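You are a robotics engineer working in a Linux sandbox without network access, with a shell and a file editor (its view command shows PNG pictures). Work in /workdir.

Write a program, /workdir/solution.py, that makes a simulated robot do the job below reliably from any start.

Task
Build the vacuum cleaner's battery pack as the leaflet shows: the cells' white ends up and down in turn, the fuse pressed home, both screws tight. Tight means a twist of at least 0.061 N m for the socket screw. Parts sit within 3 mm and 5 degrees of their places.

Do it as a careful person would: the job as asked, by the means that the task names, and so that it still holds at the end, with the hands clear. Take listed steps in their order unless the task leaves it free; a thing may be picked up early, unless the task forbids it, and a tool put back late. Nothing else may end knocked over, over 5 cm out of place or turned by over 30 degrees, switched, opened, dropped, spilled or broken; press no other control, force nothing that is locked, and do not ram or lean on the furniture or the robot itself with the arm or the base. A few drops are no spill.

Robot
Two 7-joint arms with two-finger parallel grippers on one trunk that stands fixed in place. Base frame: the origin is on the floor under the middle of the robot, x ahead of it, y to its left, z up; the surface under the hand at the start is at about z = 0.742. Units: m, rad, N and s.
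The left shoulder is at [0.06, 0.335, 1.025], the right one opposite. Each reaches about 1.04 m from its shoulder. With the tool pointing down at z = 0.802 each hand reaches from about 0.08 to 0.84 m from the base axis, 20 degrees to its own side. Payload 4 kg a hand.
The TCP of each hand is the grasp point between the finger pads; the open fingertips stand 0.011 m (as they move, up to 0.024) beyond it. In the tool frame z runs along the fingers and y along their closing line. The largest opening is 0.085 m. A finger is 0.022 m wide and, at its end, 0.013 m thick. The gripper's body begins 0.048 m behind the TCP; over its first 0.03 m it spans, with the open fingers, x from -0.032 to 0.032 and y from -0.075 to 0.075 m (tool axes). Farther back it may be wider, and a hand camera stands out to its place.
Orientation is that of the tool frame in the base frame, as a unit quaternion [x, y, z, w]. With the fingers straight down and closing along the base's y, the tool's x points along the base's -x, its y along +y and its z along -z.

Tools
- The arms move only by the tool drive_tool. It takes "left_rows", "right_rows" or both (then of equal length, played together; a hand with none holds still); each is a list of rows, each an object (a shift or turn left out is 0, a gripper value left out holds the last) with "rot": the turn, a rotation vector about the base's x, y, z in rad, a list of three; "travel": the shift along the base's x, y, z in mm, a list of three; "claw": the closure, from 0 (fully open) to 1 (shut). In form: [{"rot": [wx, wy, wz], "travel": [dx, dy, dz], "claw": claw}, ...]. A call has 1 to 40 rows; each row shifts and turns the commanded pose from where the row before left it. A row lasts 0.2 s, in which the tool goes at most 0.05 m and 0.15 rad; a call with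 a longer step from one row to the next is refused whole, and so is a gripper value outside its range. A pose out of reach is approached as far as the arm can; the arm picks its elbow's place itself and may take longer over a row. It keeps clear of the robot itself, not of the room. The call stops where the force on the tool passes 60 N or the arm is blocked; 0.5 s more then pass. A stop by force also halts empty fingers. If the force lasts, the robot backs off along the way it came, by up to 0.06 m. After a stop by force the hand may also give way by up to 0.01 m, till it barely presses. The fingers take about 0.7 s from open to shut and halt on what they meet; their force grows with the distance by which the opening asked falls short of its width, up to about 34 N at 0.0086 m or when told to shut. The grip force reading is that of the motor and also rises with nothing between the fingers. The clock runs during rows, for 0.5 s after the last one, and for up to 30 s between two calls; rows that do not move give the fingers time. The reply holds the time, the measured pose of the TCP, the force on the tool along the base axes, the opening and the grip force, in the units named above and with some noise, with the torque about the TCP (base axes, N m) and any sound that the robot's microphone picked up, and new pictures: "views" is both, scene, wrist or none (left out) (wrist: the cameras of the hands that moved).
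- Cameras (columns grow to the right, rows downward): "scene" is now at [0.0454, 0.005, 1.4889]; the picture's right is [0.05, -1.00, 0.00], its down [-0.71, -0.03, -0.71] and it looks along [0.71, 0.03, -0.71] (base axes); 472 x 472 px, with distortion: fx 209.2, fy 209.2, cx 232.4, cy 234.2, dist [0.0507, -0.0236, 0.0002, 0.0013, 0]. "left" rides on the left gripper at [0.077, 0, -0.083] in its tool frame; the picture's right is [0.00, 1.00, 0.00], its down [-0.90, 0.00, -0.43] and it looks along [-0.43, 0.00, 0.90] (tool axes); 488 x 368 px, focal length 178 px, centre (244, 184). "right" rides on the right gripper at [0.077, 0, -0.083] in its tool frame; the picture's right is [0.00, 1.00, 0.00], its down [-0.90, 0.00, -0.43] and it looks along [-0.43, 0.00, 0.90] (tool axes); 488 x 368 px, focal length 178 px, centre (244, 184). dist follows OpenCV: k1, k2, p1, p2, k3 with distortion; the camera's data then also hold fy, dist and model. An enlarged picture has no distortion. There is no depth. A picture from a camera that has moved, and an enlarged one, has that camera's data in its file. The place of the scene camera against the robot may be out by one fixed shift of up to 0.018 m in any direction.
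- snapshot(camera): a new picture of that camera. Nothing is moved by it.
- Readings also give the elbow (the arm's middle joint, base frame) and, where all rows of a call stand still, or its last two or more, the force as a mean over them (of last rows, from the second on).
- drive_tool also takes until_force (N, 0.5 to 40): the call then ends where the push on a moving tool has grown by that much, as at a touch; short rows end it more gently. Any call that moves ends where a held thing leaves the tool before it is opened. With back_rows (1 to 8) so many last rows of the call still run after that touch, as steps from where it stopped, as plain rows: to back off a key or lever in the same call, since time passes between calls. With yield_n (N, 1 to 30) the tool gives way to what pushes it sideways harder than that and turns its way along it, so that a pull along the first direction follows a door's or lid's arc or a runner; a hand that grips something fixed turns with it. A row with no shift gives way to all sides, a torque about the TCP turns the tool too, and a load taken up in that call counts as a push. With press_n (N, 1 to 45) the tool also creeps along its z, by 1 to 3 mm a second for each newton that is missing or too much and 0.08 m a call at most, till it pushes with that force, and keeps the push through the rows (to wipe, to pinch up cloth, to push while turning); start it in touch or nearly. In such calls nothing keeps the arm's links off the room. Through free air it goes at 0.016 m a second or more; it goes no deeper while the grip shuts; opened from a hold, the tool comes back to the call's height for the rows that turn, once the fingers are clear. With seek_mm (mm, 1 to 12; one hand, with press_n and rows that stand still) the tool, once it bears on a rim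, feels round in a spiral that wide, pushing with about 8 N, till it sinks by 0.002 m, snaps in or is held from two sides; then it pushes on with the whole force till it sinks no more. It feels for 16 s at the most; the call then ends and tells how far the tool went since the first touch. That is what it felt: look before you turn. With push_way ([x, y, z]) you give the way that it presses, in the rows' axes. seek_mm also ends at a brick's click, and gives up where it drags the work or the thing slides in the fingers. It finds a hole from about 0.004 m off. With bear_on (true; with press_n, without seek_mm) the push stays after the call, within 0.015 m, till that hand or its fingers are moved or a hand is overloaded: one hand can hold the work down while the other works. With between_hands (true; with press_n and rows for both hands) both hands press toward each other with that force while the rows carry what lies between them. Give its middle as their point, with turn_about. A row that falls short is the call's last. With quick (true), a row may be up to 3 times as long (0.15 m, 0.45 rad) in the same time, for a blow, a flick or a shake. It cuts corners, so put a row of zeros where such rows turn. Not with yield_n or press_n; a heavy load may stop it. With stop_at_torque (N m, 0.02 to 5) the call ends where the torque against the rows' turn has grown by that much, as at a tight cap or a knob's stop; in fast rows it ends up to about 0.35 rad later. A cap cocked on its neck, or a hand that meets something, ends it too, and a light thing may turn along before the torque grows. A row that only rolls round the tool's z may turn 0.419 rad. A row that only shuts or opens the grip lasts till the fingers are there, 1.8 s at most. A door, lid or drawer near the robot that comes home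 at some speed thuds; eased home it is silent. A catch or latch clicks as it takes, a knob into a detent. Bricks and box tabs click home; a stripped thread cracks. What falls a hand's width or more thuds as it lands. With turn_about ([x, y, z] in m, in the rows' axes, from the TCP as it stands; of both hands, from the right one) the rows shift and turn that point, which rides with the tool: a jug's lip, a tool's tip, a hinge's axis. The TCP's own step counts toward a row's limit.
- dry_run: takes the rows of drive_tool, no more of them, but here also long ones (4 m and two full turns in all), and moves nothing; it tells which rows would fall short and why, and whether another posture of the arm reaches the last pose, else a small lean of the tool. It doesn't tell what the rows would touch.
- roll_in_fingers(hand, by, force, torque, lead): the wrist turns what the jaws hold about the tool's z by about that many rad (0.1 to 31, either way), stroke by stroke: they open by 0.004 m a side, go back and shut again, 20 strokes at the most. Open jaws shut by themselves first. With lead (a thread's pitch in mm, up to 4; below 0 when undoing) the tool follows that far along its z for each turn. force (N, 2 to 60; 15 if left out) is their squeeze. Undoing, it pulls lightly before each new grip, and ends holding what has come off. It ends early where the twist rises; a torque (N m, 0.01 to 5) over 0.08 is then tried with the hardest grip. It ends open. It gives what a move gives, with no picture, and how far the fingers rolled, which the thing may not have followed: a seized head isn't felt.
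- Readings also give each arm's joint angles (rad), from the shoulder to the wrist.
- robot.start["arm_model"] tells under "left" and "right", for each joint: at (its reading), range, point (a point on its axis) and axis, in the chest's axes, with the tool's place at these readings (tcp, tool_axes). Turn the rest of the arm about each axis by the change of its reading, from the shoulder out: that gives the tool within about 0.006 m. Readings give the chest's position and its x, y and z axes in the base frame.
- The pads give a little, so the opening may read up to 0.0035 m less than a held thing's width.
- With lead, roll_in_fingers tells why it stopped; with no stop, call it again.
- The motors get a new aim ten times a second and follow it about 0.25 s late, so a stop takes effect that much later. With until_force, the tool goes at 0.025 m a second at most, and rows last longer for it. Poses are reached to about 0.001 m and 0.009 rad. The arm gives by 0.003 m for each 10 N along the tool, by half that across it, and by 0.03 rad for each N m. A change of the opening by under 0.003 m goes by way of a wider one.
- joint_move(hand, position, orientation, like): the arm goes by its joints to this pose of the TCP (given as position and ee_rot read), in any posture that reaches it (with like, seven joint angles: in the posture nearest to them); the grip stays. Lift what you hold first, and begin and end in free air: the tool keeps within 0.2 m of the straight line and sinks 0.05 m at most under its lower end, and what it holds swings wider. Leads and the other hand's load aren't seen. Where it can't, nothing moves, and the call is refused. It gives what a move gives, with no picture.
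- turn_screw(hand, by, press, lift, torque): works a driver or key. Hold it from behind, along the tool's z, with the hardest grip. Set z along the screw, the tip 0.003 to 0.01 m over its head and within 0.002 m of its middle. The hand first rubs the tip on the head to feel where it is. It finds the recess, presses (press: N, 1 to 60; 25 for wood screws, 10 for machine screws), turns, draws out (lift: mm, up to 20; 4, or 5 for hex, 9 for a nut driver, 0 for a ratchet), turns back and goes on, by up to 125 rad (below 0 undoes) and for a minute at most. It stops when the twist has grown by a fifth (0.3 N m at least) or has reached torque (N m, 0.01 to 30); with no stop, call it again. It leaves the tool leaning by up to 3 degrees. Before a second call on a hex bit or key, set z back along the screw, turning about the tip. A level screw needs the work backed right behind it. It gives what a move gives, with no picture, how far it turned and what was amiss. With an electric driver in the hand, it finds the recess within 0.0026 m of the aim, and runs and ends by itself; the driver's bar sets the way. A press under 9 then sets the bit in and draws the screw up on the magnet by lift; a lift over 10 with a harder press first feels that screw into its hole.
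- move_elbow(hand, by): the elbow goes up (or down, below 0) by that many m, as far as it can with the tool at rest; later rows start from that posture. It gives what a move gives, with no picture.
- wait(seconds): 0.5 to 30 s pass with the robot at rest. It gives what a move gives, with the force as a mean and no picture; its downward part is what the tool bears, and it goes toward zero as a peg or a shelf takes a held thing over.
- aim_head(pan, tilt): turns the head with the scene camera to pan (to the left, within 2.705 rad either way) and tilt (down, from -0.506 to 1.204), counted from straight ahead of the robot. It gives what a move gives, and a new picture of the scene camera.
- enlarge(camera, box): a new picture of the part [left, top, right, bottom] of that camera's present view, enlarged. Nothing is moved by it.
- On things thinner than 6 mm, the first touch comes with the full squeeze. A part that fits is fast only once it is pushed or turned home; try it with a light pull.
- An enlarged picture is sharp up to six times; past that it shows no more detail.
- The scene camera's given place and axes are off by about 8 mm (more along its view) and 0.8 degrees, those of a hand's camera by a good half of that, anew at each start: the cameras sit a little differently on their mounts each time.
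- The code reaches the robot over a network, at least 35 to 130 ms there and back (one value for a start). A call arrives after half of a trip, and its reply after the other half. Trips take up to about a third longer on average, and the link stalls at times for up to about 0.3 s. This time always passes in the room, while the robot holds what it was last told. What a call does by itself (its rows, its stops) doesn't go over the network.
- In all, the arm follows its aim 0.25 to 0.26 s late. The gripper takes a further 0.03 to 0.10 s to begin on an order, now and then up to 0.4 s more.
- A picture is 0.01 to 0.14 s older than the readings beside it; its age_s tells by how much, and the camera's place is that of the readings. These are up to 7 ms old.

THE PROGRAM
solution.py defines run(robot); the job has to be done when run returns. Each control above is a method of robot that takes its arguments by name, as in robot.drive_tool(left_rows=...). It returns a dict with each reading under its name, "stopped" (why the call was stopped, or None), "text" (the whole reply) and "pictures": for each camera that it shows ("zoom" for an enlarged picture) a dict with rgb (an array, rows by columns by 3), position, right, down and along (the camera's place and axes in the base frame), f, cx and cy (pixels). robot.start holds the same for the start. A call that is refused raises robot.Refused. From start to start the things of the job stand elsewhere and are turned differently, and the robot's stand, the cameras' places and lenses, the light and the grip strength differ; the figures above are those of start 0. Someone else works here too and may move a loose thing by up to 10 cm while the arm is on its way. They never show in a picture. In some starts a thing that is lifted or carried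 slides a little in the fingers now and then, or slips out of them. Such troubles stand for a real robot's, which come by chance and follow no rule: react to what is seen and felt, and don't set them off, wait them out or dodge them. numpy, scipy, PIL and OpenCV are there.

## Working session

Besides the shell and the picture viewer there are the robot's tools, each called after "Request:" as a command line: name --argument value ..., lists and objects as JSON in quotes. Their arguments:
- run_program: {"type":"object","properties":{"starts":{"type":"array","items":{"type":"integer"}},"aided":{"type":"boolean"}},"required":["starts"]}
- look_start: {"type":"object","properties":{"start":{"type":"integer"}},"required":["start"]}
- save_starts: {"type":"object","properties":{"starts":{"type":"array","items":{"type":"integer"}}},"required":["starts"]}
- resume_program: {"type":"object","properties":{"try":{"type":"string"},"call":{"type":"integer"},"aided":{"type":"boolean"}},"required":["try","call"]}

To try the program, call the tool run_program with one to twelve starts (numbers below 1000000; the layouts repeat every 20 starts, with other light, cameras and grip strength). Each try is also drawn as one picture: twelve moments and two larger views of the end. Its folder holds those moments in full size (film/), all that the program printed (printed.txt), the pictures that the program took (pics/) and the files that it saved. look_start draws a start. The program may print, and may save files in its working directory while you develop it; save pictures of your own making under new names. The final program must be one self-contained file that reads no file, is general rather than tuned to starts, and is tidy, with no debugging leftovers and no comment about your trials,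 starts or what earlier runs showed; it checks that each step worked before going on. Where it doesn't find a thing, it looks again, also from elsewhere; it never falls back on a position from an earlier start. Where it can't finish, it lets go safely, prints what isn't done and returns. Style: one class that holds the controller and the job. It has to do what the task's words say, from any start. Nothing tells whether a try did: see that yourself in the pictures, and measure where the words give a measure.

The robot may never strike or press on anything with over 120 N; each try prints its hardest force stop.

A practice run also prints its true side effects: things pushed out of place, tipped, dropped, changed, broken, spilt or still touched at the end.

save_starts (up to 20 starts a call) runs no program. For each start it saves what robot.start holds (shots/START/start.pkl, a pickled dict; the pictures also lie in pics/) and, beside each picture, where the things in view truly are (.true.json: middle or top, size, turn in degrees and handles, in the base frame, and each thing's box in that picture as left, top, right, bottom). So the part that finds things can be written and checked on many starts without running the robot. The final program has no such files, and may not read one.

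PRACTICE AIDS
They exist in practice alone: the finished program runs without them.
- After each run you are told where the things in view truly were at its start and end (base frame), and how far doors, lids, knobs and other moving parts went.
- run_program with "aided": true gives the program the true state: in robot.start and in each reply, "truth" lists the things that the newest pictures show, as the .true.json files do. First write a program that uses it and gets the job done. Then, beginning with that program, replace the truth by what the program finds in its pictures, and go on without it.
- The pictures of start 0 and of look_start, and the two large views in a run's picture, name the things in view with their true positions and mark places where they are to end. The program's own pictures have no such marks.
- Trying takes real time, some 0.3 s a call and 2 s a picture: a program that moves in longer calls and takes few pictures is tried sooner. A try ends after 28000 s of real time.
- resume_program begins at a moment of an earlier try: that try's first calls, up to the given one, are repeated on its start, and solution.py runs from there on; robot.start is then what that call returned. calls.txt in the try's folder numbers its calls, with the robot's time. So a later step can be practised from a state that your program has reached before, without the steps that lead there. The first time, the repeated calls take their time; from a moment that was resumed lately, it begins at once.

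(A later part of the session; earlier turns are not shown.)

```bash
cd /workdir; cat src/d_vision.py
```

```text
    # ---- seeing ----

    def develop(self, hand, picture):
        """A view: the picture with its camera, and for each paint how likely each pixel shows it."""
        frame = shift(*picture['position'] * 1000 - self.origin)
        axes = np.column_stack([picture[axis] for axis in ('right', 'down', 'along')])
        frame[:3, :3] = Rotation.from_matrix(axes).as_matrix()
        image = picture['rgb'].astype(np.float32) + 6
        red, green, blue = cv2.split(np.log(cv2.GaussianBlur(image, (0, 0), 0.9)))
        hue = np.stack([red - green, blue - green], -1)
        bluish = hue[(green > 4) & (hue[..., 1] > hue[..., 0] + 0.04)]
        self.hues[hand] += np.histogram2d(*bluish.T, 160, [[-0.4, 0.4]] * 2)[0]
        commonest = cv2.GaussianBlur(self.hues[hand], (0, 0), 2).argmax()
        hue -= (np.array(divmod(commonest, 160)) + 0.5) / 200 - 0.4
        green -= np.median(np.r_[green[norm(hue, axis=-1) < 0.04], np.full(3000, 4.7)])
        paints = {paint: 0 for paint in PAINTS}
        for paint, *tint, light, spread, light_spread in COLOURS:
            off = ((hue + COLOURS[0][1:3] - tint) ** 2).sum(-1) / spread ** 2 + ((green - light) / light_spread) ** 2
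            paints[paint] += ((1 + off / 8) ** -5.5 / spread ** 2 / light_spread).astype(np.float32)
        paints['light'] += 1e4 * (image.min(-1) > 240)
        total = sum(paints.values()) + 1e-3
        paints = {paint: share / total for paint, share in paints.items()}
        usual = cv2.medianBlur(picture['rgb'][..., 1].copy(), 21) + 6.0
        paints['metal'] = np.clip(np.abs(np.log(image[..., 1] / usual)) * 4 - 0.6, 1 - paints['mat'], 1).astype(np.float32)
        hands = placed(gripper(self.opening(hand))[3:], self.pose(hand))
        hands += placed(gripper(self.opening(OTHER[hand])), self.pose(OTHER[hand]))
        return SimpleNamespace(hand=hand, tool=frame @ inv(CAMERA_MOUNT), hands=hands, image=image, paints=paints,
                               focus=picture['f'], centre=np.array([picture['cx'], picture['cy']]) - 0.5)

    def look(self, hands, points=None):
        """A view from each of the hands at rest, enlarged to the points or else to all that the fingers leave free."""
        self.send('wait', seconds=0.5)
        views = []
        for hand in hands:
            box = CLEAR_OF_FINGERS
            if points is not None:
                seen = carry(inv(self.pose(hand) @ self.mounts[hand]), points)
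                pixels = PICTURE_SIZE / 2 + FOCAL_LENGTH * seen[:, :2] / np.maximum(seen[:, 2:], 30)
                low, high = (np.clip(end, 0, PICTURE_SIZE) for end in (pixels.min(0), pixels.max(0)))
                half = PICTURE_SIZE / 2 * np.clip(((high - low + 24) / PICTURE_SIZE).max(), 1 / 6, 0.7)
                middle = np.clip((low + high) / 2, half, PICTURE_SIZE - half)
                box = np.rint(np.r_[middle - half, middle + half]).astype(int).tolist()
            views.append(self.develop(hand, self.send('enlarge', camera=hand, box=box)['pictures']['zoom']))
            reading = np.array(self.readings[hand + '_position']) * 1000 - self.origin
            self.reading_errors[hand].append(reading - views[-1].tool[:3, 3])
        return views

    def camera(self, view):
        return view.tool @ self.mounts[view.hand]

    def project(self, view, points):
        seen = carry(inv(self.camera(view)), points)
        return view.centre + view.focus * seen[..., :2] / np.maximum(seen[..., 2:], 1)

    def rays(self, view, pixels):
        ways = np.column_stack([(pixels - view.centre) / view.focus, np.ones(len(pixels))])
        return unit(ways @ self.camera(view)[:3, :3].T)

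    def calibrate(self, views):
        """Finds how the cameras sit on the hands, from the grid that is printed on the mat; tells whether all views agree."""
        lines = []
        for view in views:
            red = view.image[..., 0]
            ridge = cv2.GaussianBlur(red, (0, 0), 0.7) / cv2.GaussianBlur(red, (0, 0), 2) - 1
            plain = cv2.erode(cv2.blur(view.paints['mat'], (7, 7)), np.ones((7, 7))) > 0.6
            rows, columns = np.nonzero(plain & (ridge > 0.02))
            lines.append((np.column_stack([columns, rows]), np.sqrt(np.minimum(ridge[rows, columns], 0.08) - 0.02)))

        def on_mat(guess):
            for hand, change in zip(HANDS, guess[3:].reshape(2, 6)):
                self.mounts[hand] = CAMERA_MOUNT @ shift(*change[:3]) @ turn(*change[3:] / 300)
            spots = []
            for view, (pixels, _) in zip(views, lines):
                eye, rays = self.camera(view)[:3, 3], self.rays(view, pixels)
                spots.append(eye - rays * eye[2] / rays[:, 2:] - self.places['base'][:3, 3])
            return carry(turn(z=guess[2] / 300), np.vstack(spots))[:, :2] - guess[:2]

        def misses(guess):
            return (on_mat(guess) + GRID_PITCH / 2) % GRID_PITCH - GRID_PITCH / 2

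        guess = np.zeros(15)
        strength = np.concatenate([weights for _, weights in lines])
        guess[:2] = np.angle(strength @ np.exp(2j * PI * on_mat(guess) / GRID_PITCH)) * GRID_PITCH / 2 / PI
        for width in np.geomspace(9, 1, 16):
            off = misses(guess)
            slopes = np.stack([(wrap((misses(guess + step) - off) * 2 * PI / GRID_PITCH)).ravel()
                               for step in np.eye(15) * 0.01], 1) * GRID_PITCH / 2 / PI / 0.01
            weights = (strength[:, None] ** 2 * np.exp(-0.5 * (off / width) ** 2)).ravel()
            guess -= 1.5 * np.linalg.solve(slopes.T * weights @ slopes + np.eye(15) * 0.01, slopes.T * weights @ off.ravel())
        return np.mean(np.abs(misses(guess)).min(1) < 1.5) > 0.6

    def in_line(self, view, solids, others):
        """Those of the other solids that show close to the solids in a view."""
        pixels = self.project(view, corners(solids))
        low, high = pixels.min(0) - 25, pixels.max(0) + 25
        spreads = [self.project(view, body.corners) for body in others]
        return [body for body, spread in zip(others, spreads) if (spread.max(0) > low).all() and (spread.min(0) < high).all()]

    def outline(self, view, solids, others):
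        """The points where the solids should stand out in a view, with the way out and the paints on both sides."""
        eye = self.camera(view)[:3, 3]
        points, directions, faces = (np.concatenate([getattr(body, field) for body in solids])
                                     for field in ('points', 'directions', 'faces'))
        owners = np.repeat(np.arange(len(solids)), [len(body.points) for body in solids])
        facing = np.einsum('nfk,nk->nf', faces, eye - points) > 0
        pixels = self.project(view, points)
        keep = (facing[:, 0] != facing[:, 1]) & ((pixels > 4) & (pixels < PICTURE_SIZE - 5)).all(1)
        points, owners = points[keep], owners[keep]
        outward = unit(np.cross(directions[keep], points - eye))
        outward *= np.sign((outward * faces[keep].sum(1)).sum(1, keepdims=True))
        scene = solids + others
        inner, _ = cast(scene, eye, unit(points - 0.3 * outward - eye))
        outer, reach = cast(scene, eye, unit(points + 1.0 * outward - eye))
        paints = np.array([body.paint for body in scene] + ['mat'])
        keep = (inner == owners) & (reach > norm(points - eye, axis=1) - 4) & (paints[inner] != paints[outer])
        return points[keep], outward[keep], paints[inner][keep], paints[outer][keep]

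    def edges(self, view, points, outward, inner, outer, span):
        """How far out from each outline point the edge lies, how clearly it shows, and whether it can show at all."""
        pixel = norm(points - self.camera(view)[:3, 3], axis=1, keepdims=True) / view.focus
        pace = np.maximum(span / 12, 0.7 * pixel)
        offsets = np.arange(-16, 17) * pace
        pixels = self.project(view, points[:, None] + offsets[..., None] * outward[:, None])
        colours = sample(view.image, pixels)
        change = norm(colours[:, 5:-3] - colours[:, 3:-5], axis=-1) / np.sqrt(colours[:, 4:-4].sum(-1) + 50)
        evidence = np.where(np.isin(inner, ('metal', 'light')) | (outer == 'metal'), 0.5, 0.15)[:, None]
        showing = np.ones(len(points))
        for paint in set(PAINTS) & {*inner, *outer}:
            share = sample(view.paints[paint], pixels)
            sense = (inner == paint) * 1.0 - (outer == paint)
            evidence = evidence + np.maximum(sense[:, None] * (share[:, :-8] - share[:, 8:]), 0)
            showing -= 0.85 * (inner == paint) * share[:, [12, 20]].min(1)
        strength = change / (change + 2) * evidence * (colours[:, 8:, 0] * colours[:, :-8, 0] > 0)
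        peaks = (change[:, 1:-1] >= change[:, :-2]) & (change[:, 1:-1] > change[:, 2:])
        rated = strength[:, 1:-1] * peaks * np.exp(-0.5 * (offsets[:, 5:-5] / np.maximum(span, 3 * pixel)) ** 2 * 3)
        rows, best = np.arange(len(points)), rated.argmax(1)
        before, at, after = (change[rows, best + k] for k in range(3))
        fine = np.clip((before - after) / (2 * (before - 2 * at + after) - 1e-6), -0.5, 0.5)
        clarity = np.minimum(strength[rows, best + 1] * peaks[rows, best] / 0.4, 1)
        return offsets[rows, best + 5] + fine * pace[:, 0], clarity, showing, pixel[:, 0]

    def fit(self, shape, pose, views, others, slack, pivot=None, span=8.0):
        """Moves a shape until its outline lies on the edges in the views; gives its pose and the share that fits.

        The slack tells how far it may plausibly shift along and turn about the axes of the pivot.
        """
        if pivot is None:
            pivot = shift(*carry(pose, SHAPES[shape][0].corners.mean(0)))
        change, fitted = np.zeros(6), pose
        scenes = [(view, self.in_line(view, placed(SHAPES[shape], pose), others + view.hands)) for view in views]
        for width in np.r_[np.geomspace(span, 0.8, 6), 0.8]:
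            solids = placed(SHAPES[shape], fitted)
            outlines = [(view, self.outline(view, solids, scene)) for view, scene in scenes]
            found = [(*line[:3], *self.edges(view, *line, width)) for view, line in outlines if len(line[0])]
            if not found:
                return pose, 0.0
            points, outward, paints, offsets, clarity, showing, pixel = map(np.concatenate, zip(*found))
            levers = np.hstack([outward @ pivot[:3, :3], np.cross(points - pivot[:3, 3], outward) @ pivot[:3, :3]])
            step, prior, noise = np.zeros(6), np.array(slack, float) ** -2, 0.2 * width + 0.4 * pixel
            for _ in range(5):
                weights = clarity / (1 + ((offsets - levers @ step) / noise / 2) ** 2) ** 2 / noise ** 2 / 6
                step = np.linalg.solve(levers.T * weights @ levers + np.diag(prior), levers.T * weights @ offsets - prior * change)
            change += step
            fitted = pivot @ shift(*change[:3]) @ turn(*change[3:]) @ inv(pivot) @ pose
        agreed = showing * clarity * (np.abs(offsets - levers @ step) < 0.6 + 0.7 * pixel)
        overall = agreed.sum() / (showing.sum() + 5)
        groups = [paints == paint for paint in set(paints)] + list((outward @ fitted[:3, :3]).T ** 4)
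        return fitted, (overall + min((agreed @ group + 4 * overall) / (showing @ group + 4) for group in groups)) / 2

    def best_fit(self, shape, poses, *arguments):
        """The best of the fits that begin at these poses."""
        best = None, -1
        for pose in poses:
            if best[1] < CLEAR_FIT:
                best = max(best, self.fit(shape, pose, *arguments), key=lambda result: result[1])
        return best

    def surroundings(self, *but):
        """The solids of all things whose places are known."""
        return [body for name, pose in self.places.items() if name not in but
                for body in placed(SHAPES[kind(name)], pose)]

    def masks(self, views, solids):
        """For each view, an image that is 0 where the solids show and 1 elsewhere."""
        masks = [np.ones(view.image.shape[:2], np.float32) for view in views]
        for (view, mask), body in itertools.product(zip(views, masks), solids):
            corners = self.project(view, body.corners).clip(-5000, 5000)
            cv2.fillConvexPoly(mask, cv2.convexHull(corners.round().astype(np.int32)), 0)
        return masks

    def from_above(self, view, image, area, height):
        """An image of a view as a map of an area (its two corners) at a height."""
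        frame = inv(self.camera(view)) @ shift(*area[0], height)
        lens = np.array([[view.focus, 0, view.centre[0]], [0, view.focus, view.centre[1]], [0, 0, 1]])
        return cv2.warpPerspective(image, lens @ frame[:3, [1, 0, 3]] * [MAP_PITCH, MAP_PITCH, 1],
                                   np.rint((area[1] - area[0])[::-1] / MAP_PITCH).astype(int),
                                   flags=cv2.WARP_INVERSE_MAP | cv2.INTER_LINEAR)

    def chart(self, views, masks, paint, area, height):
        """Two maps: how much the views agree on a paint at a height, and how well they see each place."""
        total = sum(self.from_above(view, np.dstack([view.paints[paint] * mask, mask]), area, height)
                    for view, mask in zip(views, masks))
        return total[..., 0] / (total[..., 1] + 0.15), total[..., 1] / (total[..., 1] + 0.15)

    def candidates(self, shape, views, masks, area):
        """The likeliest poses of a shape with their scores, by the paints that it would show from above."""
        found = []
        for rest in RESTING[shape]:
            solids = placed(SHAPES[shape], rest)
            half = int(max(norm(body.corners[:, :2], axis=1).max() for body in solids) / MAP_PITCH) + 6
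            spots = np.mgrid[-half:half + 1, -half:half + 1, 100:101].reshape(3, -1).T * MAP_PITCH
            first, depth = (result.reshape(2 * half + 1, -1)
                            for result in cast(solids, spots, np.tile([0, 0, -1], (len(spots), 1))))
            paints = np.array([body.paint for body in solids] + ['mat'])[first]
            paints[(first >= 0) & (solids[0].paint == 'metal')] = 'metal'
            shares = {paint: np.sqrt(np.mean(paints == paint)) for paint in set(paints.flat) - {'mat'}}
            charts = {paint: self.chart(views, masks, paint, area, np.mean(100 * MAP_PITCH - depth[paints == paint]))
                      for paint in shares}
            agreed, seen = charts[max(shares, key=shares.get)]
            body = (first >= 0).astype(np.float32)
            ring = cv2.dilate(body, np.ones((9, 9))) - cv2.dilate(body, np.ones((3, 3)))

            def mean_under(chart, stamp, yaw):
                stamp = cv2.warpAffine(stamp.astype(np.float32), cv2.getRotationMatrix2D((half, half), yaw, 1), stamp.shape)
                return cv2.filter2D(chart, -1, stamp / stamp.sum(), borderType=cv2.BORDER_CONSTANT)

            yaws = np.arange(0, 360 / (SYMMETRY.get(shape, 1) if abs(rest[2, 2]) > 0.9 else 1), min(15, 220 / half))
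            scores = []
            for yaw in yaws:
                matches = [share * mean_under(charts[paint][0] ** 2, paints == paint, yaw) for paint, share in shares.items()]
                match = np.sqrt(np.abs(sum(matches) * matches[np.argmax(list(shares.values()))]))
                scores.append(match * mean_under(seen - agreed, ring, yaw) ** 2 / (mean_under(seen, body, yaw) + 0.2))
            scores = np.array(scores) / math.sqrt(sum(shares.values()) * max(shares.values()))
            for _ in range(4):
                turned, *spot = np.unravel_index(scores.argmax(), scores.shape)
                pose = shift(*area[0] + np.array(spot) * MAP_PITCH) @ turn(z=math.radians(yaws[turned])) @ rest
                found.append((scores.max(), pose))
                rows, columns = (slice(max(index - half // 2, 0), index + half // 2 + 1) for index in spot)
                scores[np.cos(np.radians(yaws - yaws[turned])) > 0, rows, columns] = 0
        return sorted(found, key=lambda entry: -entry[0])

    def find(self, name, views, area, slacks=(LEVEL,), hints=()):
        """Searches an area in the views for a thing; gives its likely poses with their quality, the best first."""
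        shape, others = kind(name), self.surroundings(name)
        candidates = self.candidates(shape, views, self.masks(views, others), area)[:5]
        top = candidates[0][0] + 1e-6
        results = []
        for score, pose in [entry for entry in candidates if entry[0] > top / 2] + [(top, hint) for hint in hints]:
            for index, slack in enumerate(slacks):
                pose, quality = self.fit(shape, pose, views, others, slack)
                results.append((quality * (score / top) ** 0.3 - 0.06 * index, quality, pose))
        return [(pose, quality) for _, quality, pose in sorted(results, key=lambda entry: -entry[0])]

    def overview(self, middle, twists):
        """Views from both hands, which turn above the two halves of the work area."""
        views = []
        for twist in twists:
            spots = {hand: self.hand_at(hand, np.r_[middle + [0, 205 * SIDE[hand]], 250], twist * SIDE[hand]) for hand in HANDS}
            self.drive({hand: self.route(hand, spot @ turn(y=-0.26)) for hand, spot in spots.items()})
            views += self.look(HANDS)
        return views

    def close_views(self, name, pose):
        """Two views from different sides of the place where a thing is thought to be."""
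        body = carry(pose, corners(SHAPES[kind(name)]))
        middle = np.r_[body.mean(0)[:2], 190 + 0.8 * body[:, 2].max()]
        hand = 'left' if middle[1] > self.places['base'][1, 3] - 30 else 'right'
        self.stand_by(OTHER[hand], middle)
        views = []
        for side in (-45, 45):
            self.travel(hand, self.within_reach(hand, self.hand_at(hand, middle) @ shift(-35, side)))
            views += self.look([hand])
        return views

    def recognise(self, name, views, pose):
        """Notes the place of a thing if close views show it near a pose; tells whether they do."""
        area = pose[:2, 3] + [[-170, -170], [170, 170]]
        pose, quality = self.find(name, views, area, (LEVEL, TILTED), [pose])[0]
        if quality > GOOD_FIT:
            self.places[name] = pose
        return quality > GOOD_FIT

    def locate(self, name):
        """Looks for a thing where it was last, and then all over the work area."""
        if self.recognise(name, self.close_views(name, self.places[name]), self.places[name]):
            return
        for ahead, twists in ((50, (2.25, 0.75, -0.75, -2.25)), (0, (-1.5, 0, 1.5, 2.7))):
            views = self.overview(self.places['base'][:2, 3] + [ahead, 0], twists)
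            for pose, _ in self.find(name, views, self.area)[:3]:
                if self.recognise(name, self.close_views(name, pose), pose):
                    return
        raise Setback(f'the {name} is nowhere to be seen')

    def find_base(self):
        """Finds the base in its jig and calibrates the cameras; gives views of all around it."""
        for middle in ((450, 50), (400, -100), (400, 200)):
            views = self.overview(np.array(middle), [2.25])
            area = middle + np.array([[-220, -300], [220, 300]])
            self.places = {'base': self.candidates('jig', views, self.masks(views, []), area)[0][1]}
            views = self.overview(self.places['base'][:2, 3] + [50, 0], (2.25, 0.75, -0.75, -2.25))
            if self.calibrate(views):
                jig, quality = self.fit('jig', self.places['base'], views, self.surroundings(), LEVEL, span=12)
                self.places['jig'] = jig
                self.places['base'], _ = self.best_fit(
                    'base', [jig @ way for way in ways(2)], views, self.surroundings('base'), LEVEL, None, 2)
                if quality > GOOD_FIT:
                    return views
        raise Setback('the base is nowhere to be seen')

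    def survey(self, _):
        """Finds the base, the loose parts and the fixtures around them."""
        for hand in HANDS:
            self.untangle(hand)
        views = self.find_base()
        self.area = WORK_AREA + self.places['base'][:2, 3]
        self.places['stand'] = self.find('stand', views, self.area)[0][0]
        self.places['driver'] = self.places['stand'] @ RESTING['driver'][0]
        for name in ('hood', 'board'):
            self.places[name] = self.find(name, views, self.area)[0][0]
            views += self.close_views(name, self.places[name])
            if not self.recognise(name, views[-2:], self.places[name]):
                self.locate(name)
        for name in ['upper carrier', 'lower carrier', *CELLS, 'fuse', *SCREWS]:
            self.places[name], quality = self.find(name, views, self.area)[0]
            if quality < GOOD_FIT - 0.05:
                self.locate(name)
        self.places.update(zip(CELLS, sorted((self.places[name] for name in CELLS), key=lambda pose: -pose[1, 3])))
        self.chart_clutter(views)
```

```bash
cd /workdir; cat src/e_plan.py src/f_handle.py
```

```text
    # ---- planning ----

    def chart_clutter(self, views):
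        """Maps the fixtures on the mat as low things, and all that stands behind the mat as a steep slope."""
        mat = np.max([self.from_above(view, cv2.blur(view.paints['mat'], (3, 3)), self.area, 4) for view in views], axis=0)
        mat = cv2.morphologyEx(np.uint8(mat > 0.5), cv2.MORPH_OPEN, np.ones((3, 3)))
        loose = [body for name in self.loose() for body in placed(SHAPES[kind(name)], self.places[name])]
        mat |= cv2.dilate(np.uint8(self.heights(loose) > 0), np.ones((9, 9)))
        behind = np.maximum.accumulate(cv2.morphologyEx(mat, cv2.MORPH_OPEN, np.ones((11, 11)))[::-1])[::-1] == 0
        behind[:len(behind) * 3 // 5] = False
        self.clutter = np.maximum(9.0 * (mat == 0), np.minimum(behind.cumsum(0) * MAP_PITCH * 2.5, 270))

    def loose(self):
        return [name for name in self.places if kind(name) in GRASPS and ('install', name) not in self.done]

    def cells_of_map(self, points):
        cells = np.rint((points[:, :2] - self.area[0]) / MAP_PITCH).astype(np.int32)
        return cells.clip(0, np.rint((self.area[1] - self.area[0]) / MAP_PITCH).astype(np.int32) - 1)

    def heights(self, solids):
        heights = np.zeros(np.rint((self.area[1] - self.area[0]) / MAP_PITCH).astype(int), np.float32)
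        for body in sorted(solids, key=lambda body: body.corners[:, 2].max()):
            cv2.fillConvexPoly(heights, cv2.convexHull(self.cells_of_map(body.corners)[:, ::-1].copy()), body.corners[:, 2].max())
        return heights

    def relief(self, *but):
        """Maps of the heights of everything but these things, each with a wider margin than the last."""
        heights = np.maximum(self.clutter, self.heights(self.surroundings(*but)))
        return np.array([cv2.dilate(heights, cv2.getStructuringElement(cv2.MORPH_ELLIPSE, (size, size))) for size in (1, 3, 5, 11)])

    def crowding(self, relief, points):
        """A cost for points that are inside of something or close to it."""
        rows, columns = self.cells_of_map(points).T
        return (relief[:, rows, columns] - points[:, 2]).max(1).clip(0, 5) @ [30, 5, 1.2, 0.3]

    def options(self, name, poses, rise, relief, picking=False):
        """For each hand and grasp that can hold a part at one of the poses, the cheapest of these."""
        best = {}
        for pose, (index, grasp) in itertools.product(poses, enumerate(GRASPS[kind(name)])):
            tool = pose @ (grasp.entry if picking else grasp.pose)
            turning_a_screw = name == 'driver' and pose[2, 3] > 100
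            strains = {hand: max(self.strain(hand, tool), self.strain(hand, shift(z=rise) @ tool)) for hand in HANDS}
            if tool[2, 2] > (-0.99 if turning_a_screw else -0.3) or min(strains.values()) == math.inf:
                continue
            shared = grasp.cost + 5 * (1 + tool[2, 2]) + self.crowding(relief, carry(tool, grasp.points))
            for hand, strain in strains.items():
                crossing = max(0, SIDE[hand] * (self.places['base'][1, 3] - tool[1, 3])) / 40
                cost = shared + strain + crossing - SIDE[hand] * tool[1, 0] / 2 + 4 * self.failures[name, hand, index]
                if cost < getattr(best.get((hand, index)), 'cost', math.inf):
                    best[hand, index] = SimpleNamespace(cost=cost, hand=hand, index=index, grasp=grasp, pose=pose,
                                                        twist=self.wrist_angles(hand, tool)[1])
        return list(best.values())

    def meeting(self, pick, put):
        """Where a part is passed from hand to hand, with the hands leaning alike to both sides, and the cost of that."""
        left, right = (option.grasp for option in sorted((pick, put), key=lambda option: option.hand))
        across = unit(right.pose[:3, 2] - left.pose[:3, 2])
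        ahead = unit(np.cross(across, 0.01 * left.pose[:3, 0] - left.pose[:3, 2] - right.pose[:3, 2]))
        pose = shift()
        pose[:3, :3] = ahead, across, np.cross(ahead, across)
        middle = carry(pose, (left.pose[:3, 3] + right.pose[:3, 3]) / 2)
        lowest = min(carry(pose @ grasp.pose, grasp.points)[:, 2].min() for grasp in (left, right))
        pose = shift(*self.places['base'][:2, 3] + [75, 0] - middle[:2], 178 - lowest) @ pose
        cost = penalty(gap(left.solids, carry(inv(left.pose) @ right.pose, right.points)).min(), 8, 0.5)
        for option in (pick, put):
            tool = pose @ option.grasp.pose
            cost += self.strain(option.hand, tool) + abs(self.wrist_angles(option.hand, tool)[1] - option.twist) / 2
        return pose, cost

    def plan(self, name, goals, rise, without=None):
        """The cheapest way to bring a part to one of the goals, with one hand or from one hand to the other."""
        relief = self.relief(name, without, *[other for other in self.loose() if kind(other) == kind(name) == 'cell'])
        if self.load:
            picks, covered = [self.load.option], -self.load.option.cost
        else:
            picks = self.options(name, [self.places[name]], 30, relief, picking=True)
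            body = carry(self.places[name], cloud(SHAPES[kind(name)]))
            body[:, 2] = max(body[:, 2].max(), 9)
            covered = self.crowding(relief, body)
        best = SimpleNamespace(cost=math.inf)
        pairs = [(covered + pick.cost + put.cost + 25 * (pick.hand != put.hand), pick, put)
                 for pick, put in itertools.product(picks, self.options(name, goals, rise, relief))
                 if pick.hand != put.hand or pick.index == put.index]
        for cost, pick, put in sorted(pairs, key=lambda pair: pair[0])[:400]:
            if cost < best.cost:
                meeting, extra = self.meeting(pick, put) if pick.hand != put.hand else (None, abs(pick.twist - put.twist) / 2)
                if cost + extra < best.cost:
                    best = SimpleNamespace(cost=cost + extra, pick=pick, put=put, meeting=meeting)
        return best

    def free_places(self, name):
        """Poses on the mat at which a part would be out of the way."""
        shape = kind(name)
        taken = np.uint8(self.clutter > 0) | cv2.dilate(np.uint8(self.heights(self.surroundings(name)) > 0), np.ones((31, 31)))
        room = cv2.distanceTransform(np.pad(1 - taken, 1), cv2.DIST_L2, 5)[1:-1, 1:-1]
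        spots = np.mgrid[-80:231:15, -200:381:15].reshape(2, -1).T + self.places['base'][:2, 3]
        upright = (self.pose(self.load.hand) @ self.load.pose if self.load else self.places[name])[2, :3]
        rest = max(RESTING[shape], key=lambda pose: pose[2, :3] @ upright)
        found = []
        for way in ways(8):
            body = carry(way @ rest, cloud(SHAPES[shape]))[::7, :2]
            rooms = np.array([room[tuple(self.cells_of_map(body + spot).T)].min() for spot in spots])
            for _ in range(3):
                found.append((rooms.max(), shift(*spots[rooms.argmax()]) @ way @ rest))
                rooms[norm(spots - spots[rooms.argmax()], axis=1) < 70] = 0
        return [pose for _, pose in sorted(found, key=lambda entry: -entry[0])[:12]]

    # ---- handling parts ----

    def grip(self, name, option):
        """Closes a hand on a part, which becomes the load."""
        hand, grasp = option.hand, option.grasp
        self.set_opening(hand, 0)
        if abs(self.opening(hand) - grasp.width) > 3.5:
            raise Setback(f'the {hand} hand closed on {self.opening(hand):.0f} mm, which is not the {name}')
        self.load = SimpleNamespace(name=name, hand=hand, grasp=grasp, option=option, pose=inv(grasp.pose))

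    def let_go(self, hand, opening):
        """Opens a hand and draws it back from what it held."""
        self.set_opening(hand, opening)
        self.move(hand, self.within_reach(hand, self.pose(hand) @ shift(z=-50)), step=20)

    def hover_distance(self, name, grasp):
        """How far a hand has to draw back from a grasp for its fingertips to be clear of the part."""
        return 38 - carry(inv(grasp.pose), corners(SHAPES[kind(name)]))[:, 2].min()

    def pick(self, name, option):
        """Checks from close by that a part is where it is expected, and takes it."""
        hand, grasp = option.hand, option.grasp
        self.stand_by(OTHER[hand], self.places[name][:2, 3])
        hover = self.within_reach(hand, self.places[name] @ grasp.entry @ shift(z=-self.hover_distance(name, grasp)))
        self.travel(hand, self.within_reach(hand, shift(z=max(0, 115 - hover[2, 3])) @ hover), opening=grasp.opening)
        if hover[2, 3] < 115 and self.feel(hand, hover, force=12):
            raise Setback(f'something is in the way to the {name}')
        shape, expected = kind(name), self.places[name]
        views = self.look([hand], carry(expected, corners(SHAPES[shape])))
        starts = [expected @ turn(z=yaw) for yaw in ((0, 0.26, -0.26) if name == 'driver' else (0,))]
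        pose, quality = self.best_fit(shape, starts, views, self.surroundings(name), LEVEL)
        if quality < (FAIR_FIT + 0.05 if shape in ('cell', 'driver') else GOOD_FIT):
            raise Setback(f'the {name} is not where it was')
        self.places[name] = pose
        self.first_places.setdefault(name, pose)
        hover = pose @ grasp.entry @ shift(z=12 - self.hover_distance(name, grasp))
        self.move(hand, hover, step=15)
        self.settle(hand, hover)
        self.feel(hand, pose @ grasp.entry)
        if norm(step_between(self.pose(hand), pose @ grasp.entry)[0]) > 4:
            raise Setback(f'the fingers do not get around the {name}')
        self.settle(hand, pose @ grasp.entry, 0.6)
        self.grip(name, option)
        del self.places[name]
        self.move(hand, self.within_reach(hand, shift(z=45) @ self.pose(hand)), step=12)

    def measure_hold(self):
        """Sees with both cameras how the part lies in the fingers."""
        load, shape = self.load, kind(self.load.name)
        body = carry(self.pose(load.hand) @ load.pose, corners(SHAPES[shape]))
        views = self.look(HANDS, np.vstack([body, body - [0, 0, 12]]))
        tool = views[HANDS.index(load.hand)].tool
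        pivot = tool @ shift(z=tip_length(load.grasp.width) - 5)
        starts = [tool @ shift(x, 0, z) @ load.pose for x, z in SLIDES]
        slack = [3, 0.3, 6, 0.02, 0.03 if shape == 'screw' else 0.1, 0.02]
        pose, quality = self.best_fit(shape, starts, views, self.surroundings(), slack, pivot, 6)
        if quality < (GOOD_FIT if shape in ('upper carrier', 'board') else FAIR_FIT):
            raise Setback(f'the {load.name} does not lie in the fingers as it should')
        load.pose = inv(tool) @ pose

    def hand_over(self, meeting, option):
        """Passes the part to the other hand, which takes it with another grasp."""
        load, taker, grasp = self.load, option.hand, option.grasp
        self.stand_by(taker)
        self.travel(load.hand, meeting @ load.grasp.pose)
        self.travel(taker, self.within_reach(taker, meeting @ grasp.pose @ shift(z=-120)), opening=grasp.opening)
        hover = shift(z=-self.hover_distance(load.name, grasp) - 25)
        self.move(taker, meeting @ grasp.pose @ hover, step=25)
        self.measure_hold()
        goal = self.pose(load.hand) @ load.pose @ grasp.pose
        self.move(taker, goal @ hover @ shift(z=33), step=15)
        self.settle(taker, goal @ hover @ shift(z=33), 0.7)
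        if self.feel(taker, goal):
            raise Setback(f'the {taker} hand does not get around the {load.name}')
        self.settle(taker, goal, 0.6)
        self.grip(load.name, option)
        self.let_go(load.hand, load.grasp.opening + 10)

    def fetch(self, name, goals, rise=30, tidy=2):
        """Gets a part into a hand that can take it to one of the goals, and gives that goal."""
        plan = self.plan(name, goals, rise)
        if tidy and not self.load and plan.cost > 50:
            costs = {other: self.plan(name, goals, rise, other).cost + 25 for other in BULKY if other in self.loose() and other != name}
            if name != 'driver':
                costs[name] = self.plan(name, self.free_places(name), 30).cost + 62
            if costs and min(costs.values()) < plan.cost:
                self.set_aside(min(costs, key=costs.get))
                return self.fetch(name, goals, rise, tidy - 1)
        if plan.cost > 200:
            raise Setback(f'there is no way to handle the {name}')
        self.tried = name, plan.pick.hand, plan.pick.index
        if not self.load:
            self.pick(name, plan.pick)
        if plan.meeting is not None:
            self.hand_over(plan.meeting, plan.put)
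        return plan.put.pose

    def bring_over(self, goal, height):
        """Measures the hold beside the goal, and brings the part over the goal with its lowest point at a height."""
        load = self.load
        at_pack = abs(goal[1, 3] - self.places['base'][1, 3]) < 100
        self.stand_by(OTHER[load.hand], None if at_pack else goal[:2, 3])
        over = shift(z=height - carry(goal, corners(SHAPES[kind(load.name)]))[:, 2].min()) @ goal
        self.travel(load.hand, self.within_reach(load.hand, shift(STAGE) @ over @ inv(load.pose)))
        self.measure_hold()
        self.move(load.hand, self.within_reach(load.hand, over @ inv(load.pose)), step=30)

    def height_over(self, goal):
        """How far the part in the hand is above a goal."""
        return (self.pose(self.load.hand) @ self.load.pose)[2, 3] - goal[2, 3]

    def insert(self, goal):
        """Lowers the part into its seat and lets go of it there. Where it catches, it is tried a little to the side."""
        load = self.load
        entry, force, seek = FITTING[kind(load.name)][:3]
        for nudge in NUDGES:
            if not any(nudge):
                self.bring_over(goal, 120)
            tool = goal @ shift(*nudge) @ inv(load.pose)
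            if not self.feel(load.hand, shift(z=entry + 3) @ tool):
                self.settle(load.hand, shift(z=entry + 3) @ tool)
                if entry < 20 or not self.feel(load.hand, shift(z=6) @ tool, force):
                    self.feel(load.hand, shift(z=-3) @ tool, force, step=2)
                self.bear(load.hand, force)
                if seek and entry - 4 < self.height_over(goal) < entry + 3:
                    self.bear(load.hand, force + 1, seek_mm=seek)
                    self.bear(load.hand, force)
            if self.height_over(goal) < 2.5:
                self.release(goal)
                return
            self.move(load.hand, shift(z=max(3, entry + 3 - self.height_over(goal))) @ self.pose(load.hand), step=10)
        raise Setback(f'the {load.name} does not go into its place')

    def release(self, pose):
        load, self.load = self.load, None
        self.places[load.name] = pose
        self.let_go(load.hand, load.grasp.opening)

    def set_aside(self, name):
        """Lays a part down on a free spot of the mat."""
        goal = self.fetch(name, self.free_places(name), tidy=0)
        hand = self.load.hand
        self.stand_by(OTHER[hand], goal[:2, 3])
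        self.travel(hand, self.within_reach(hand, shift(z=35) @ goal @ inv(self.load.pose)))
        self.feel(hand, shift(z=-12) @ goal @ inv(self.load.pose), force=5, step=3)
        self.release(goal)

    def press(self, hand, point, force):
        """Presses on a point with shut fingers; gives how far above it they were held up."""
        pose = self.pose(hand)
        spot = self.within_reach(hand, self.upright(pose, point + [0, 0, tip_length(0)]))
        self.move(hand, shift(*spot[:3, 3] - pose[:3, 3] + [0, 0, 22]) @ pose, shift(z=22) @ spot, step=20)
        self.set_opening(hand, 0)
        self.feel(hand, shift(z=-6 - force / 3) @ spot, force, step=3)
        self.bear(hand, force)
        height = self.pose(hand)[2, 3] - spot[2, 3]
        self.move(hand, shift(z=25) @ spot, step=20)
        return height
```

```bash
cd /workdir; cat src/g_job.py; cat exp/strokes.py; cat tools/build.sh tools/z_dev.py
```

```text
    # ---- the job ----

    def seat(self, name):
        """The pose that a part has in the finished pack."""
        shape = kind(name)
        if shape == 'cell':
            number = int(name[-1])
            upright = shift(z=2) if number % 2 else shift(z=67) @ turn(x=PI)
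            return self.places['lower carrier'] @ shift(POCKETS[number - 1]) @ upright
        if shape == 'upper carrier':
            strays = [carry(self.places[cell], [0, 0, 32.5]) - carry(self.seat(cell), [0, 0, 32.5]) for cell in CELLS]
            return shift(*np.mean(strays, axis=0)[:2]) @ self.places['lower carrier'] @ shift(z=60.4)
        if shape == 'screw':
            return self.places['hood'] @ shift(POSTS[SCREWS.index(name)], 0, 81)
        below, place = {'lower carrier': ('base', shift(z=4)), 'board': ('upper carrier', shift(z=10.3)),
                        'fuse': ('board', shift(FUSE_SLOT, 0, 2)), 'hood': ('base', shift(z=10))}[shape]
        return self.places[below] @ place

    def install(self, name):
        """Puts a part into the pack and checks by touch or by sight that it sits there."""
        shape, seat = kind(name), self.seat(name)
        entry, _, _, point, force = FITTING[shape]
        goal = self.fetch(name, [seat @ way for way in ways(PLACINGS.get(shape, 1))], max(entry + 5, 30))
        hand = self.load.hand
        self.insert(goal)
        self.places[name] = shift(z=-3 * (shape == 'screw')) @ seat
        if point and all(abs(self.press(hand, carry(seat, point), share * force)) > 2 for share in (1, 1.5)):
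            raise Setback(f'the {name} does not sit at its height')
        self.done.add(('install', name))
        missing = self.check_pack(hand)
        if missing and not point:
            self.done -= {('install', part) for part in missing}
            raise Setback(f'the {missing[0]} is not to be seen in its place')

    def check_pack(self, hand):
        """Looks at the newest kind of parts in the pack and notes their exact places; gives those that are missing."""
        names = [name for name in PARTS if ('install', name) in self.done]
        names = [name for name in names if kind(name) == kind(names[-1])]
        body = np.vstack([carry(self.places[name], corners(SHAPES[kind(name)])) for name in names])
        pose = self.pose(hand)
        spot = self.upright(pose, [body[:, 0].mean() - STAGE, body[:, 1].mean(), max(body[:, 2].max(), 70) + 85])
        self.move(hand, self.within_reach(hand, shift(z=max(0, spot[2, 3] - pose[2, 3])) @ pose),
                  self.within_reach(hand, spot), opening=60)
        views, missing = self.look(HANDS, body), []
        for name in names:
            pose, quality = self.fit(kind(name), self.places[name], views, self.surroundings(name), IN_PACK, span=3)
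            if quality > FAIR_FIT:
                self.places[name] = pose
            else:
                missing.append(name)
        return missing

    def tighten(self, name):
        """Turns a screw in with the screwdriver till its head is down and the twist has risen."""
        nudges = list(NUDGES)
        for _ in range(12):
            over_head = shift(*self.places[name][:2, 3] + nudges[0], SCREW_SEAT + 14)
            goal = self.fetch('driver', [over_head @ way for way in ways(8)], 3)
            self.bring_over(goal, SCREW_SEAT + 26)
            hand = self.load.hand
            tool = self.upright(self.pose(hand), goal[:3, 3]) @ shift(*-self.load.pose[:3, 3])
            self.move(hand, tool, step=8)
            self.settle(hand, tool)
            reply = self.send('turn_screw', hand=hand, by=125, press=10, lift=5, torque=TWIST)
            depth = -self.height_over(goal)
            self.move(hand, shift(z=depth + 15) @ self.pose(hand), step=10)
            if 'twist has grown' in (reply['stopped'] or '') and depth > 10:
                return
            if reply.get('turned', 0) < 1:
                nudges.pop(0)
                if not nudges:
                    break
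        raise Setback(f'the {name} does not get tight')

    def stow(self, name):
        """Puts the screwdriver back into its stand, turned as it was."""
        home = self.places['stand'] @ RESTING[name][0]
        home[:3, :3] = self.first_places.get(name, home)[:3, :3]
        if self.load or norm(step_between(self.places[name], home)[0]) > 6:
            self.insert(self.fetch(name, [home], 45))

    def free_hands(self):
        """Draws the hands back from where they are, and puts down what they hold."""
        load = self.load
        for hand in HANDS:
            if not load or load.hand != hand:
                self.let_go(hand, min(FULL_OPENING, self.opening(hand) + 8 * (self.readings[hand + '_finger_force'] > 8)))
        if load:
            self.move(load.hand, self.within_reach(load.hand, self.raised(load.hand, self.pose(load.hand))), step=20)
            (self.stow if load.name == 'driver' else self.set_aside)(load.name)

    def recover(self):
        """After a setback: frees the hands, looks at the pack, and finds the part again that was being handled."""
        self.free_hands()
        if self.tried:
            self.failures[self.tried] += 1
            if ('install', PARTS[0]) in self.done:
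                self.stand_by('left')
                self.travel('right', self.within_reach('right', self.hand_at('right', self.places['base'][:3, 3] + [0, 0, 220])))
                self.check_pack('right')
            if self.tried[0] in self.loose():
                self.locate(self.tried[0])

    def withdraw(self):
        """Takes both hands clear of the work. A load that could not be put down properly is lowered till it rests."""
        if self.load:
            hand = self.load.hand
            self.feel(hand, shift(z=-self.pose(hand)[2, 3]) @ self.pose(hand), force=5)
            self.release(self.pose(hand) @ self.load.pose)
        for hand in HANDS:
            self.stand_by(hand)

    @staticmethod
    def attempt(action, *arguments):
        """Tells whether an action went through, and prints the trouble where it did not."""
        try:
            action(*arguments)
        except Exception as trouble:
            print(f'Setback in {" ".join([action.__name__, *arguments])}: {trouble}')
            return False
        return True

    def run(self):
        """Takes the steps in their order. A step that fails is begun anew, a few times over."""
        setbacks, going_well = Counter(), True
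        while (to_do := [step for step in STEPS if step not in self.done]) and setbacks[to_do[0]] < TRIES:
            action, name = step = to_do[0]
            going_well = (going_well or self.attempt(self.recover)) and self.attempt(getattr(self, action), name)
            if going_well:
                self.done.add(step)
            else:
                setbacks[step] += 1
        self.attempt(self.free_hands)
        self.attempt(self.withdraw)
        print('Not done: ' + ', '.join(map(' '.join, to_do)) if to_do else 'The battery pack is built.')


def run(robot):
    BatteryPackJob(robot).run()

import os
TRIES=2
def variant():
    for i in range(99):
        try: os.close(os.open(f'/workdir/tmp/lock{i}',os.O_CREAT|os.O_EXCL)); return i
        except FileExistsError: pass
def tighten(s,name):
    if not hasattr(s,'var'): s.var=variant()
    k=SCREWS.index(name); press,back,seek=[[(8,5*PI/3,0),(4,5*PI/3,0)],[(4,5*PI/3,1),(8,5*PI/3,1)],[(12,5*PI/3,0),(8,4.8,0)],[(8,5*PI/3,1),(8,5*PI/3,0)]][s.var%4][k]
    s.note('VARIANT',press,back,seek); head=s.places[name][:2,3]
    goal=s.fetch('driver',[shift(*head,113)@w for w in ways(8)],3); s.bring_over(goal,125); h=s.load.hand
    twist=lambda: -SIDE[h]*s.readings[h+'_joint angles'][6]
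    tip=lambda: (s.pose(h)@s.load.pose)[:3,3]
    def tell(tag,truth=True):
        F,M=s.readings[h+'_contact_force'],s.readings[h+'_torque']; x=''
        if truth:
            t=s.send('snapshot',camera=OTHER[h])['truth']; t=t['things'] if isinstance(t,dict) else t
            for e in t:
                c=np.array(e['centre'])*1000-s.origin
                if e['name']=='socket screw' and norm(c[:2]-head)<20: x+=f" screw {c[:2]-head} top {e['foot_top_z'][1]*1000-742:.0f} yaw {e['yaw']:.0f} tilt {e['tilt']}"
                if e['name']=='hex screwdriver': x+=f" drv foot {e['foot_top_z'][0]*1000-742:.0f} yaw {e['yaw']:.0f} tilt {e['tilt']}"
                if e['name']=='pack hood': x+=f" hood {e['foot_top_z'][1]*1000-742:.0f}/{e['tilt']}"
        s.note('  S',tag,'tip',tip()-np.r_[head,0],f'tw {twist():.2f}',F,M[2],x)
    def spin(tool,angle,rise=0.,n=12):
        axis=shift(*(tool@s.load.pose)[:2,3])
        return [shift(z=rise*a)@axis@turn(z=angle*a)@inv(axis)@tool for a in np.arange(1,n+1)/n]
    def upright(z,at=head):
        D=s.pose(h)@s.load.pose
        return shift(*at,z)@turn(z=math.atan2(D[1,0],D[0,0]))@inv(s.load.pose)
    def still(n=4): s.send('drive_tool',**{h+'_rows':[{}]*n})
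    s.move(h,*spin(s.pose(h),2.62-twist()),quick=True); T=upright(112); s.move(h,T,step=8); s.settle(h,T,0.3); tell('start')
    for stroke in range(11):
        s.bear(h,press); tell('down',stroke==0); z=tip()[2]
        if seek and stroke:
            if z>last+1.2: s.bear(h,press,seek_mm=2); s.bear(h,press); tell('seek',False)
        stop=s.move(h,*spin(s.pose(h),-back,-0.6),press_n=press,push_way=[0,0,-1],stop_at_torque=0.09); last=tip()[2]; tell('stroke '+str(stop)[:40])
        if stop and last<102.5: break
        s.move(h,*spin(s.pose(h),0.04,n=1),shift(z=6)@spin(s.pose(h),0.04,n=1)[0],step=3); T=s.pose(h)
        if s.readings[h+'_contact_force'][2]<-1.5 or stroke in(0,3): still(); tell('lifted')
        T=spin(upright(last+6),back if not stop else round((2.62-twist())/(PI/3)-.3)*PI/3); s.move(h,*T,quick=True); T=shift(z=-2.2)@T[-1]; s.settle(h,T,0.3)
    still(); tell('held',False)
    if k==1:
        for i in range(14):
            if twist()<-2.9: break
            s.move(h,*spin(s.pose(h),-0.08,n=1),press_n=press,push_way=[0,0,-1]); still(5); tell('more')
            if abs(s.readings[h+'_torque'][2])>0.5: break
    for i in range(3):
        s.move(h,*spin(s.pose(h),0.03,n=1)); still(); tell('back',False)
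    for i in range(3):
        s.move(h,shift(z=2.5)@s.pose(h)); still(); tell('up')
    s.move(h,shift(z=15)@s.pose(h),step=5); tell('end')
BatteryPackJob.tighten=tighten
#!/bin/bash
# build.sh 'opts' -> dev build; build.sh final -> plain
cd /workdir
if [ "$1" = final ]; then cat src/*.py > solution.py; else (cat src/*.py; echo; echo "OPTS='''$1 '''"; cat tools/z_dev.py) > solution.py; fi
python -m pyflakes solution.py 2>/dev/null; python -c "import ast;ast.parse(open('solution.py').read())"


# ======== development only ========
import pickle, time, sys, traceback
np.set_printoptions(precision=1, suppress=True, linewidth=200)
TRUE_NAMES={'lower carrier':'lower cell carrier','upper carrier':'upper cell carrier','board':'protection board','hood':'pack hood','base':'pack base','fuse':'pack fuse','screw':'socket screw','driver':'hex screwdriver','cell':'pack cell'}
class Done(BaseException): pass
class Dev(BatteryPackJob):
    def __init__(s, robot):
        super().__init__(robot); s.n=0; s.f=open('log.txt','w'); s.pics=[]; s.fits=[]; s.truth=[]; s.t0=time.time(); s.opts={}; exec(OPTS,s.opts)
    def note(s,*a):
        print(f'[{s.n} t={s.readings["time_s"]:.0f} r={time.time()-s.t0:.0f}]',*[round(float(x),2) if isinstance(x,float) else x for x in a],file=s.f,flush=True)
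    def send(s,control,**kw):
        s.n+=1
        try: r=super().send(control,**kw)
        except Exception as e: s.note('  EXC',control,sys._getframe(1).f_code.co_name,e); raise
        if 'truth' in r and control=='enlarge':
            t=r['truth']; s.truth+=t['things'] if isinstance(t,dict) else t
        if control=='wait': s.truth=[]
        if control=='turn_screw': s.note('  TURN',r.get('turned'),r['stopped'],r[kw['hand']+'_torque'],r[kw['hand']+'_contact_force'],r[kw['hand']+'_joint angles'][6])
        lines=[l for l in r['text'].split('\n') if not any(l.startswith(k+':') for k in s.readings) and l.strip() and not l.startswith(('chest','head','truth','left_','right_'))]
        if control!='enlarge' and (lines or r['stopped']) and 'as much as was asked' not in (r['stopped'] or '') or 'heard' in r['text'] or 'sound' in r['text']: s.note('  TEXT',control,r['stopped'],' | '.join(lines)[:400])
        return r
    def develop(s,hand,picture):
        v=super().develop(hand,picture); v.id=len(s.pics)
        s.pics.append(dict(hand=hand,picture=dict(picture,rgb=cv2.imencode('.png',picture['rgb'])[1]),readings={k:x for k,x in s.readings.items() if k not in('pictures','text','truth','arm_model')},errors={h:list(e) for h,e in s.reading_errors.items()}))
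        return v
    def versus(s,shape,pose):
        c=carry(pose,corners(SHAPES[shape])); m=(c.min(0)+c.max(0))/2
        T=[x for x in s.truth if x['name']==TRUE_NAMES.get(shape)]
        if not T: return ''
        x=min(T,key=lambda x:norm(np.array(x['centre'])*1000-s.origin-m)); l=corners(SHAPES[shape]); m=carry(pose,(l.min(0)+l.max(0))/2)
        return f"err {m-(np.array(x['centre'])*1000-s.origin)} foot {c[:,2].min()-x['foot_top_z'][0]*1000+742:.1f} tilt {np.degrees(np.arccos(min(1,abs(pose[2,2])))):.1f}/{x['tilt']}"
    def fit(s,shape,pose,views,others,slack,pivot=None,span=8.0):
        P,q=super().fit(shape,pose,views,others,slack,pivot,span); who=sys._getframe(1).f_code.co_name
        if who=='best_fit': who=sys._getframe(2).f_code.co_name
        if who!='find':
            ref=pivot if pivot is not None else shift(*carry(pose,SHAPES[shape][0].corners.mean(0))); D=inv(ref)@P@inv(pose)@ref
            s.note('  fit',len(s.fits),who,shape,f'q={q:.2f}','d',D[:3,3],np.degrees(Rotation.from_matrix(D[:3,:3]).as_rotvec()),s.versus(shape,P))
            s.fits.append(dict(who=who,shape=shape,pose=pose,views=[v.id for v in views],places=dict(s.places),slack=slack,pivot=pivot,span=span,result=P,q=q,truth=list(s.truth),mounts=dict(s.mounts)))
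        return P,q
    def find(s,name,views,area,*a):
        r=super().find(name,views,area,*a); s.note('  find',name,[round(float(q),2) for _,q in r[:4]],r[0][0][:3,3],s.versus(kind(name),r[0][0]) if len(views)==2 else ''); return r
    def plan(s,name,*a,**k):
        p=super().plan(name,*a,**k)
        s.note('  plan',name,p.cost,*([p.pick.hand,p.pick.index,p.put.hand,p.put.index] if p.cost<1e9 else []),a[2:]); return p
    def feel(s,hand,goal,force=8,step=5):
        r=super().feel(hand,goal,force,step); d=step_between(goal,s.pose(hand))[0]
        if r or step<4: s.note('  feel',sys._getframe(1).f_code.co_name,r,d,s.readings[hand+'_contact_force'])
        return r
    def grip(s,name,option):
        try: super().grip(name,option)
        finally: s.note('  grip',name,option.hand,s.opening(option.hand),s.readings[option.hand+'_contact_force'])
    def height_over(s,goal):
        h=super().height_over(goal)
        if h!=getattr(s,'lasth',0): s.note('  over',h,s.readings[s.load.hand+'_contact_force'])
        s.lasth=h; return h
    def set_aside(s,name): s.note('ASIDE',name); return super().set_aside(name)
    def recover(s):
        s.note('RECOVER',s.tried)
        try: return super().recover()
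        except Exception as e:
            s.note('SETBACK(recover)',e)
            if not isinstance(e,Setback): traceback.print_exc(file=s.f)
            raise
    def step(s,action,name):
        if name in s.opts.get('skip',[]) or action in s.opts.get('skip',[]): return
        s.note('STEP',action,name)
        try: getattr(BatteryPackJob,action)(s,name)
        except Exception as e:
            s.note('SETBACK',e)
            if not isinstance(e,Setback): traceback.print_exc(file=s.f)
            raise
        finally: s.save()
        if (action,name)==s.opts.get('last'): raise Done
    def survey(s,name): s.step('survey',name)
    def install(s,name): s.step('install',name)
    def tighten(s,name): s.step('tighten',name)
    def stow(s,name): s.step('stow',name)
    def press(s,hand,point,force):
        h=super().press(hand,point,force); s.note('  press',h); return h
    def save(s): pickle.dump(dict(pics=s.pics,fits=s.fits,hues=s.hues,places=s.places,clutter=getattr(s,'clutter',None)),open('log.pkl','wb'))
def run(robot):
    j=Dev(robot)
    try:
        j.run()
        if 'after' in j.opts: exec(open(j.opts['after']).read(),globals(),dict(j=j))
    except Done: pass
    except Exception: traceback.print_exc(); traceback.print_exc(file=j.f)
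    j.note('END'); j.save(); print('calls',j.n,'pictures',len(j.pics),'sim',j.readings['time_s'],'real',round(time.time()-j.t0))
```

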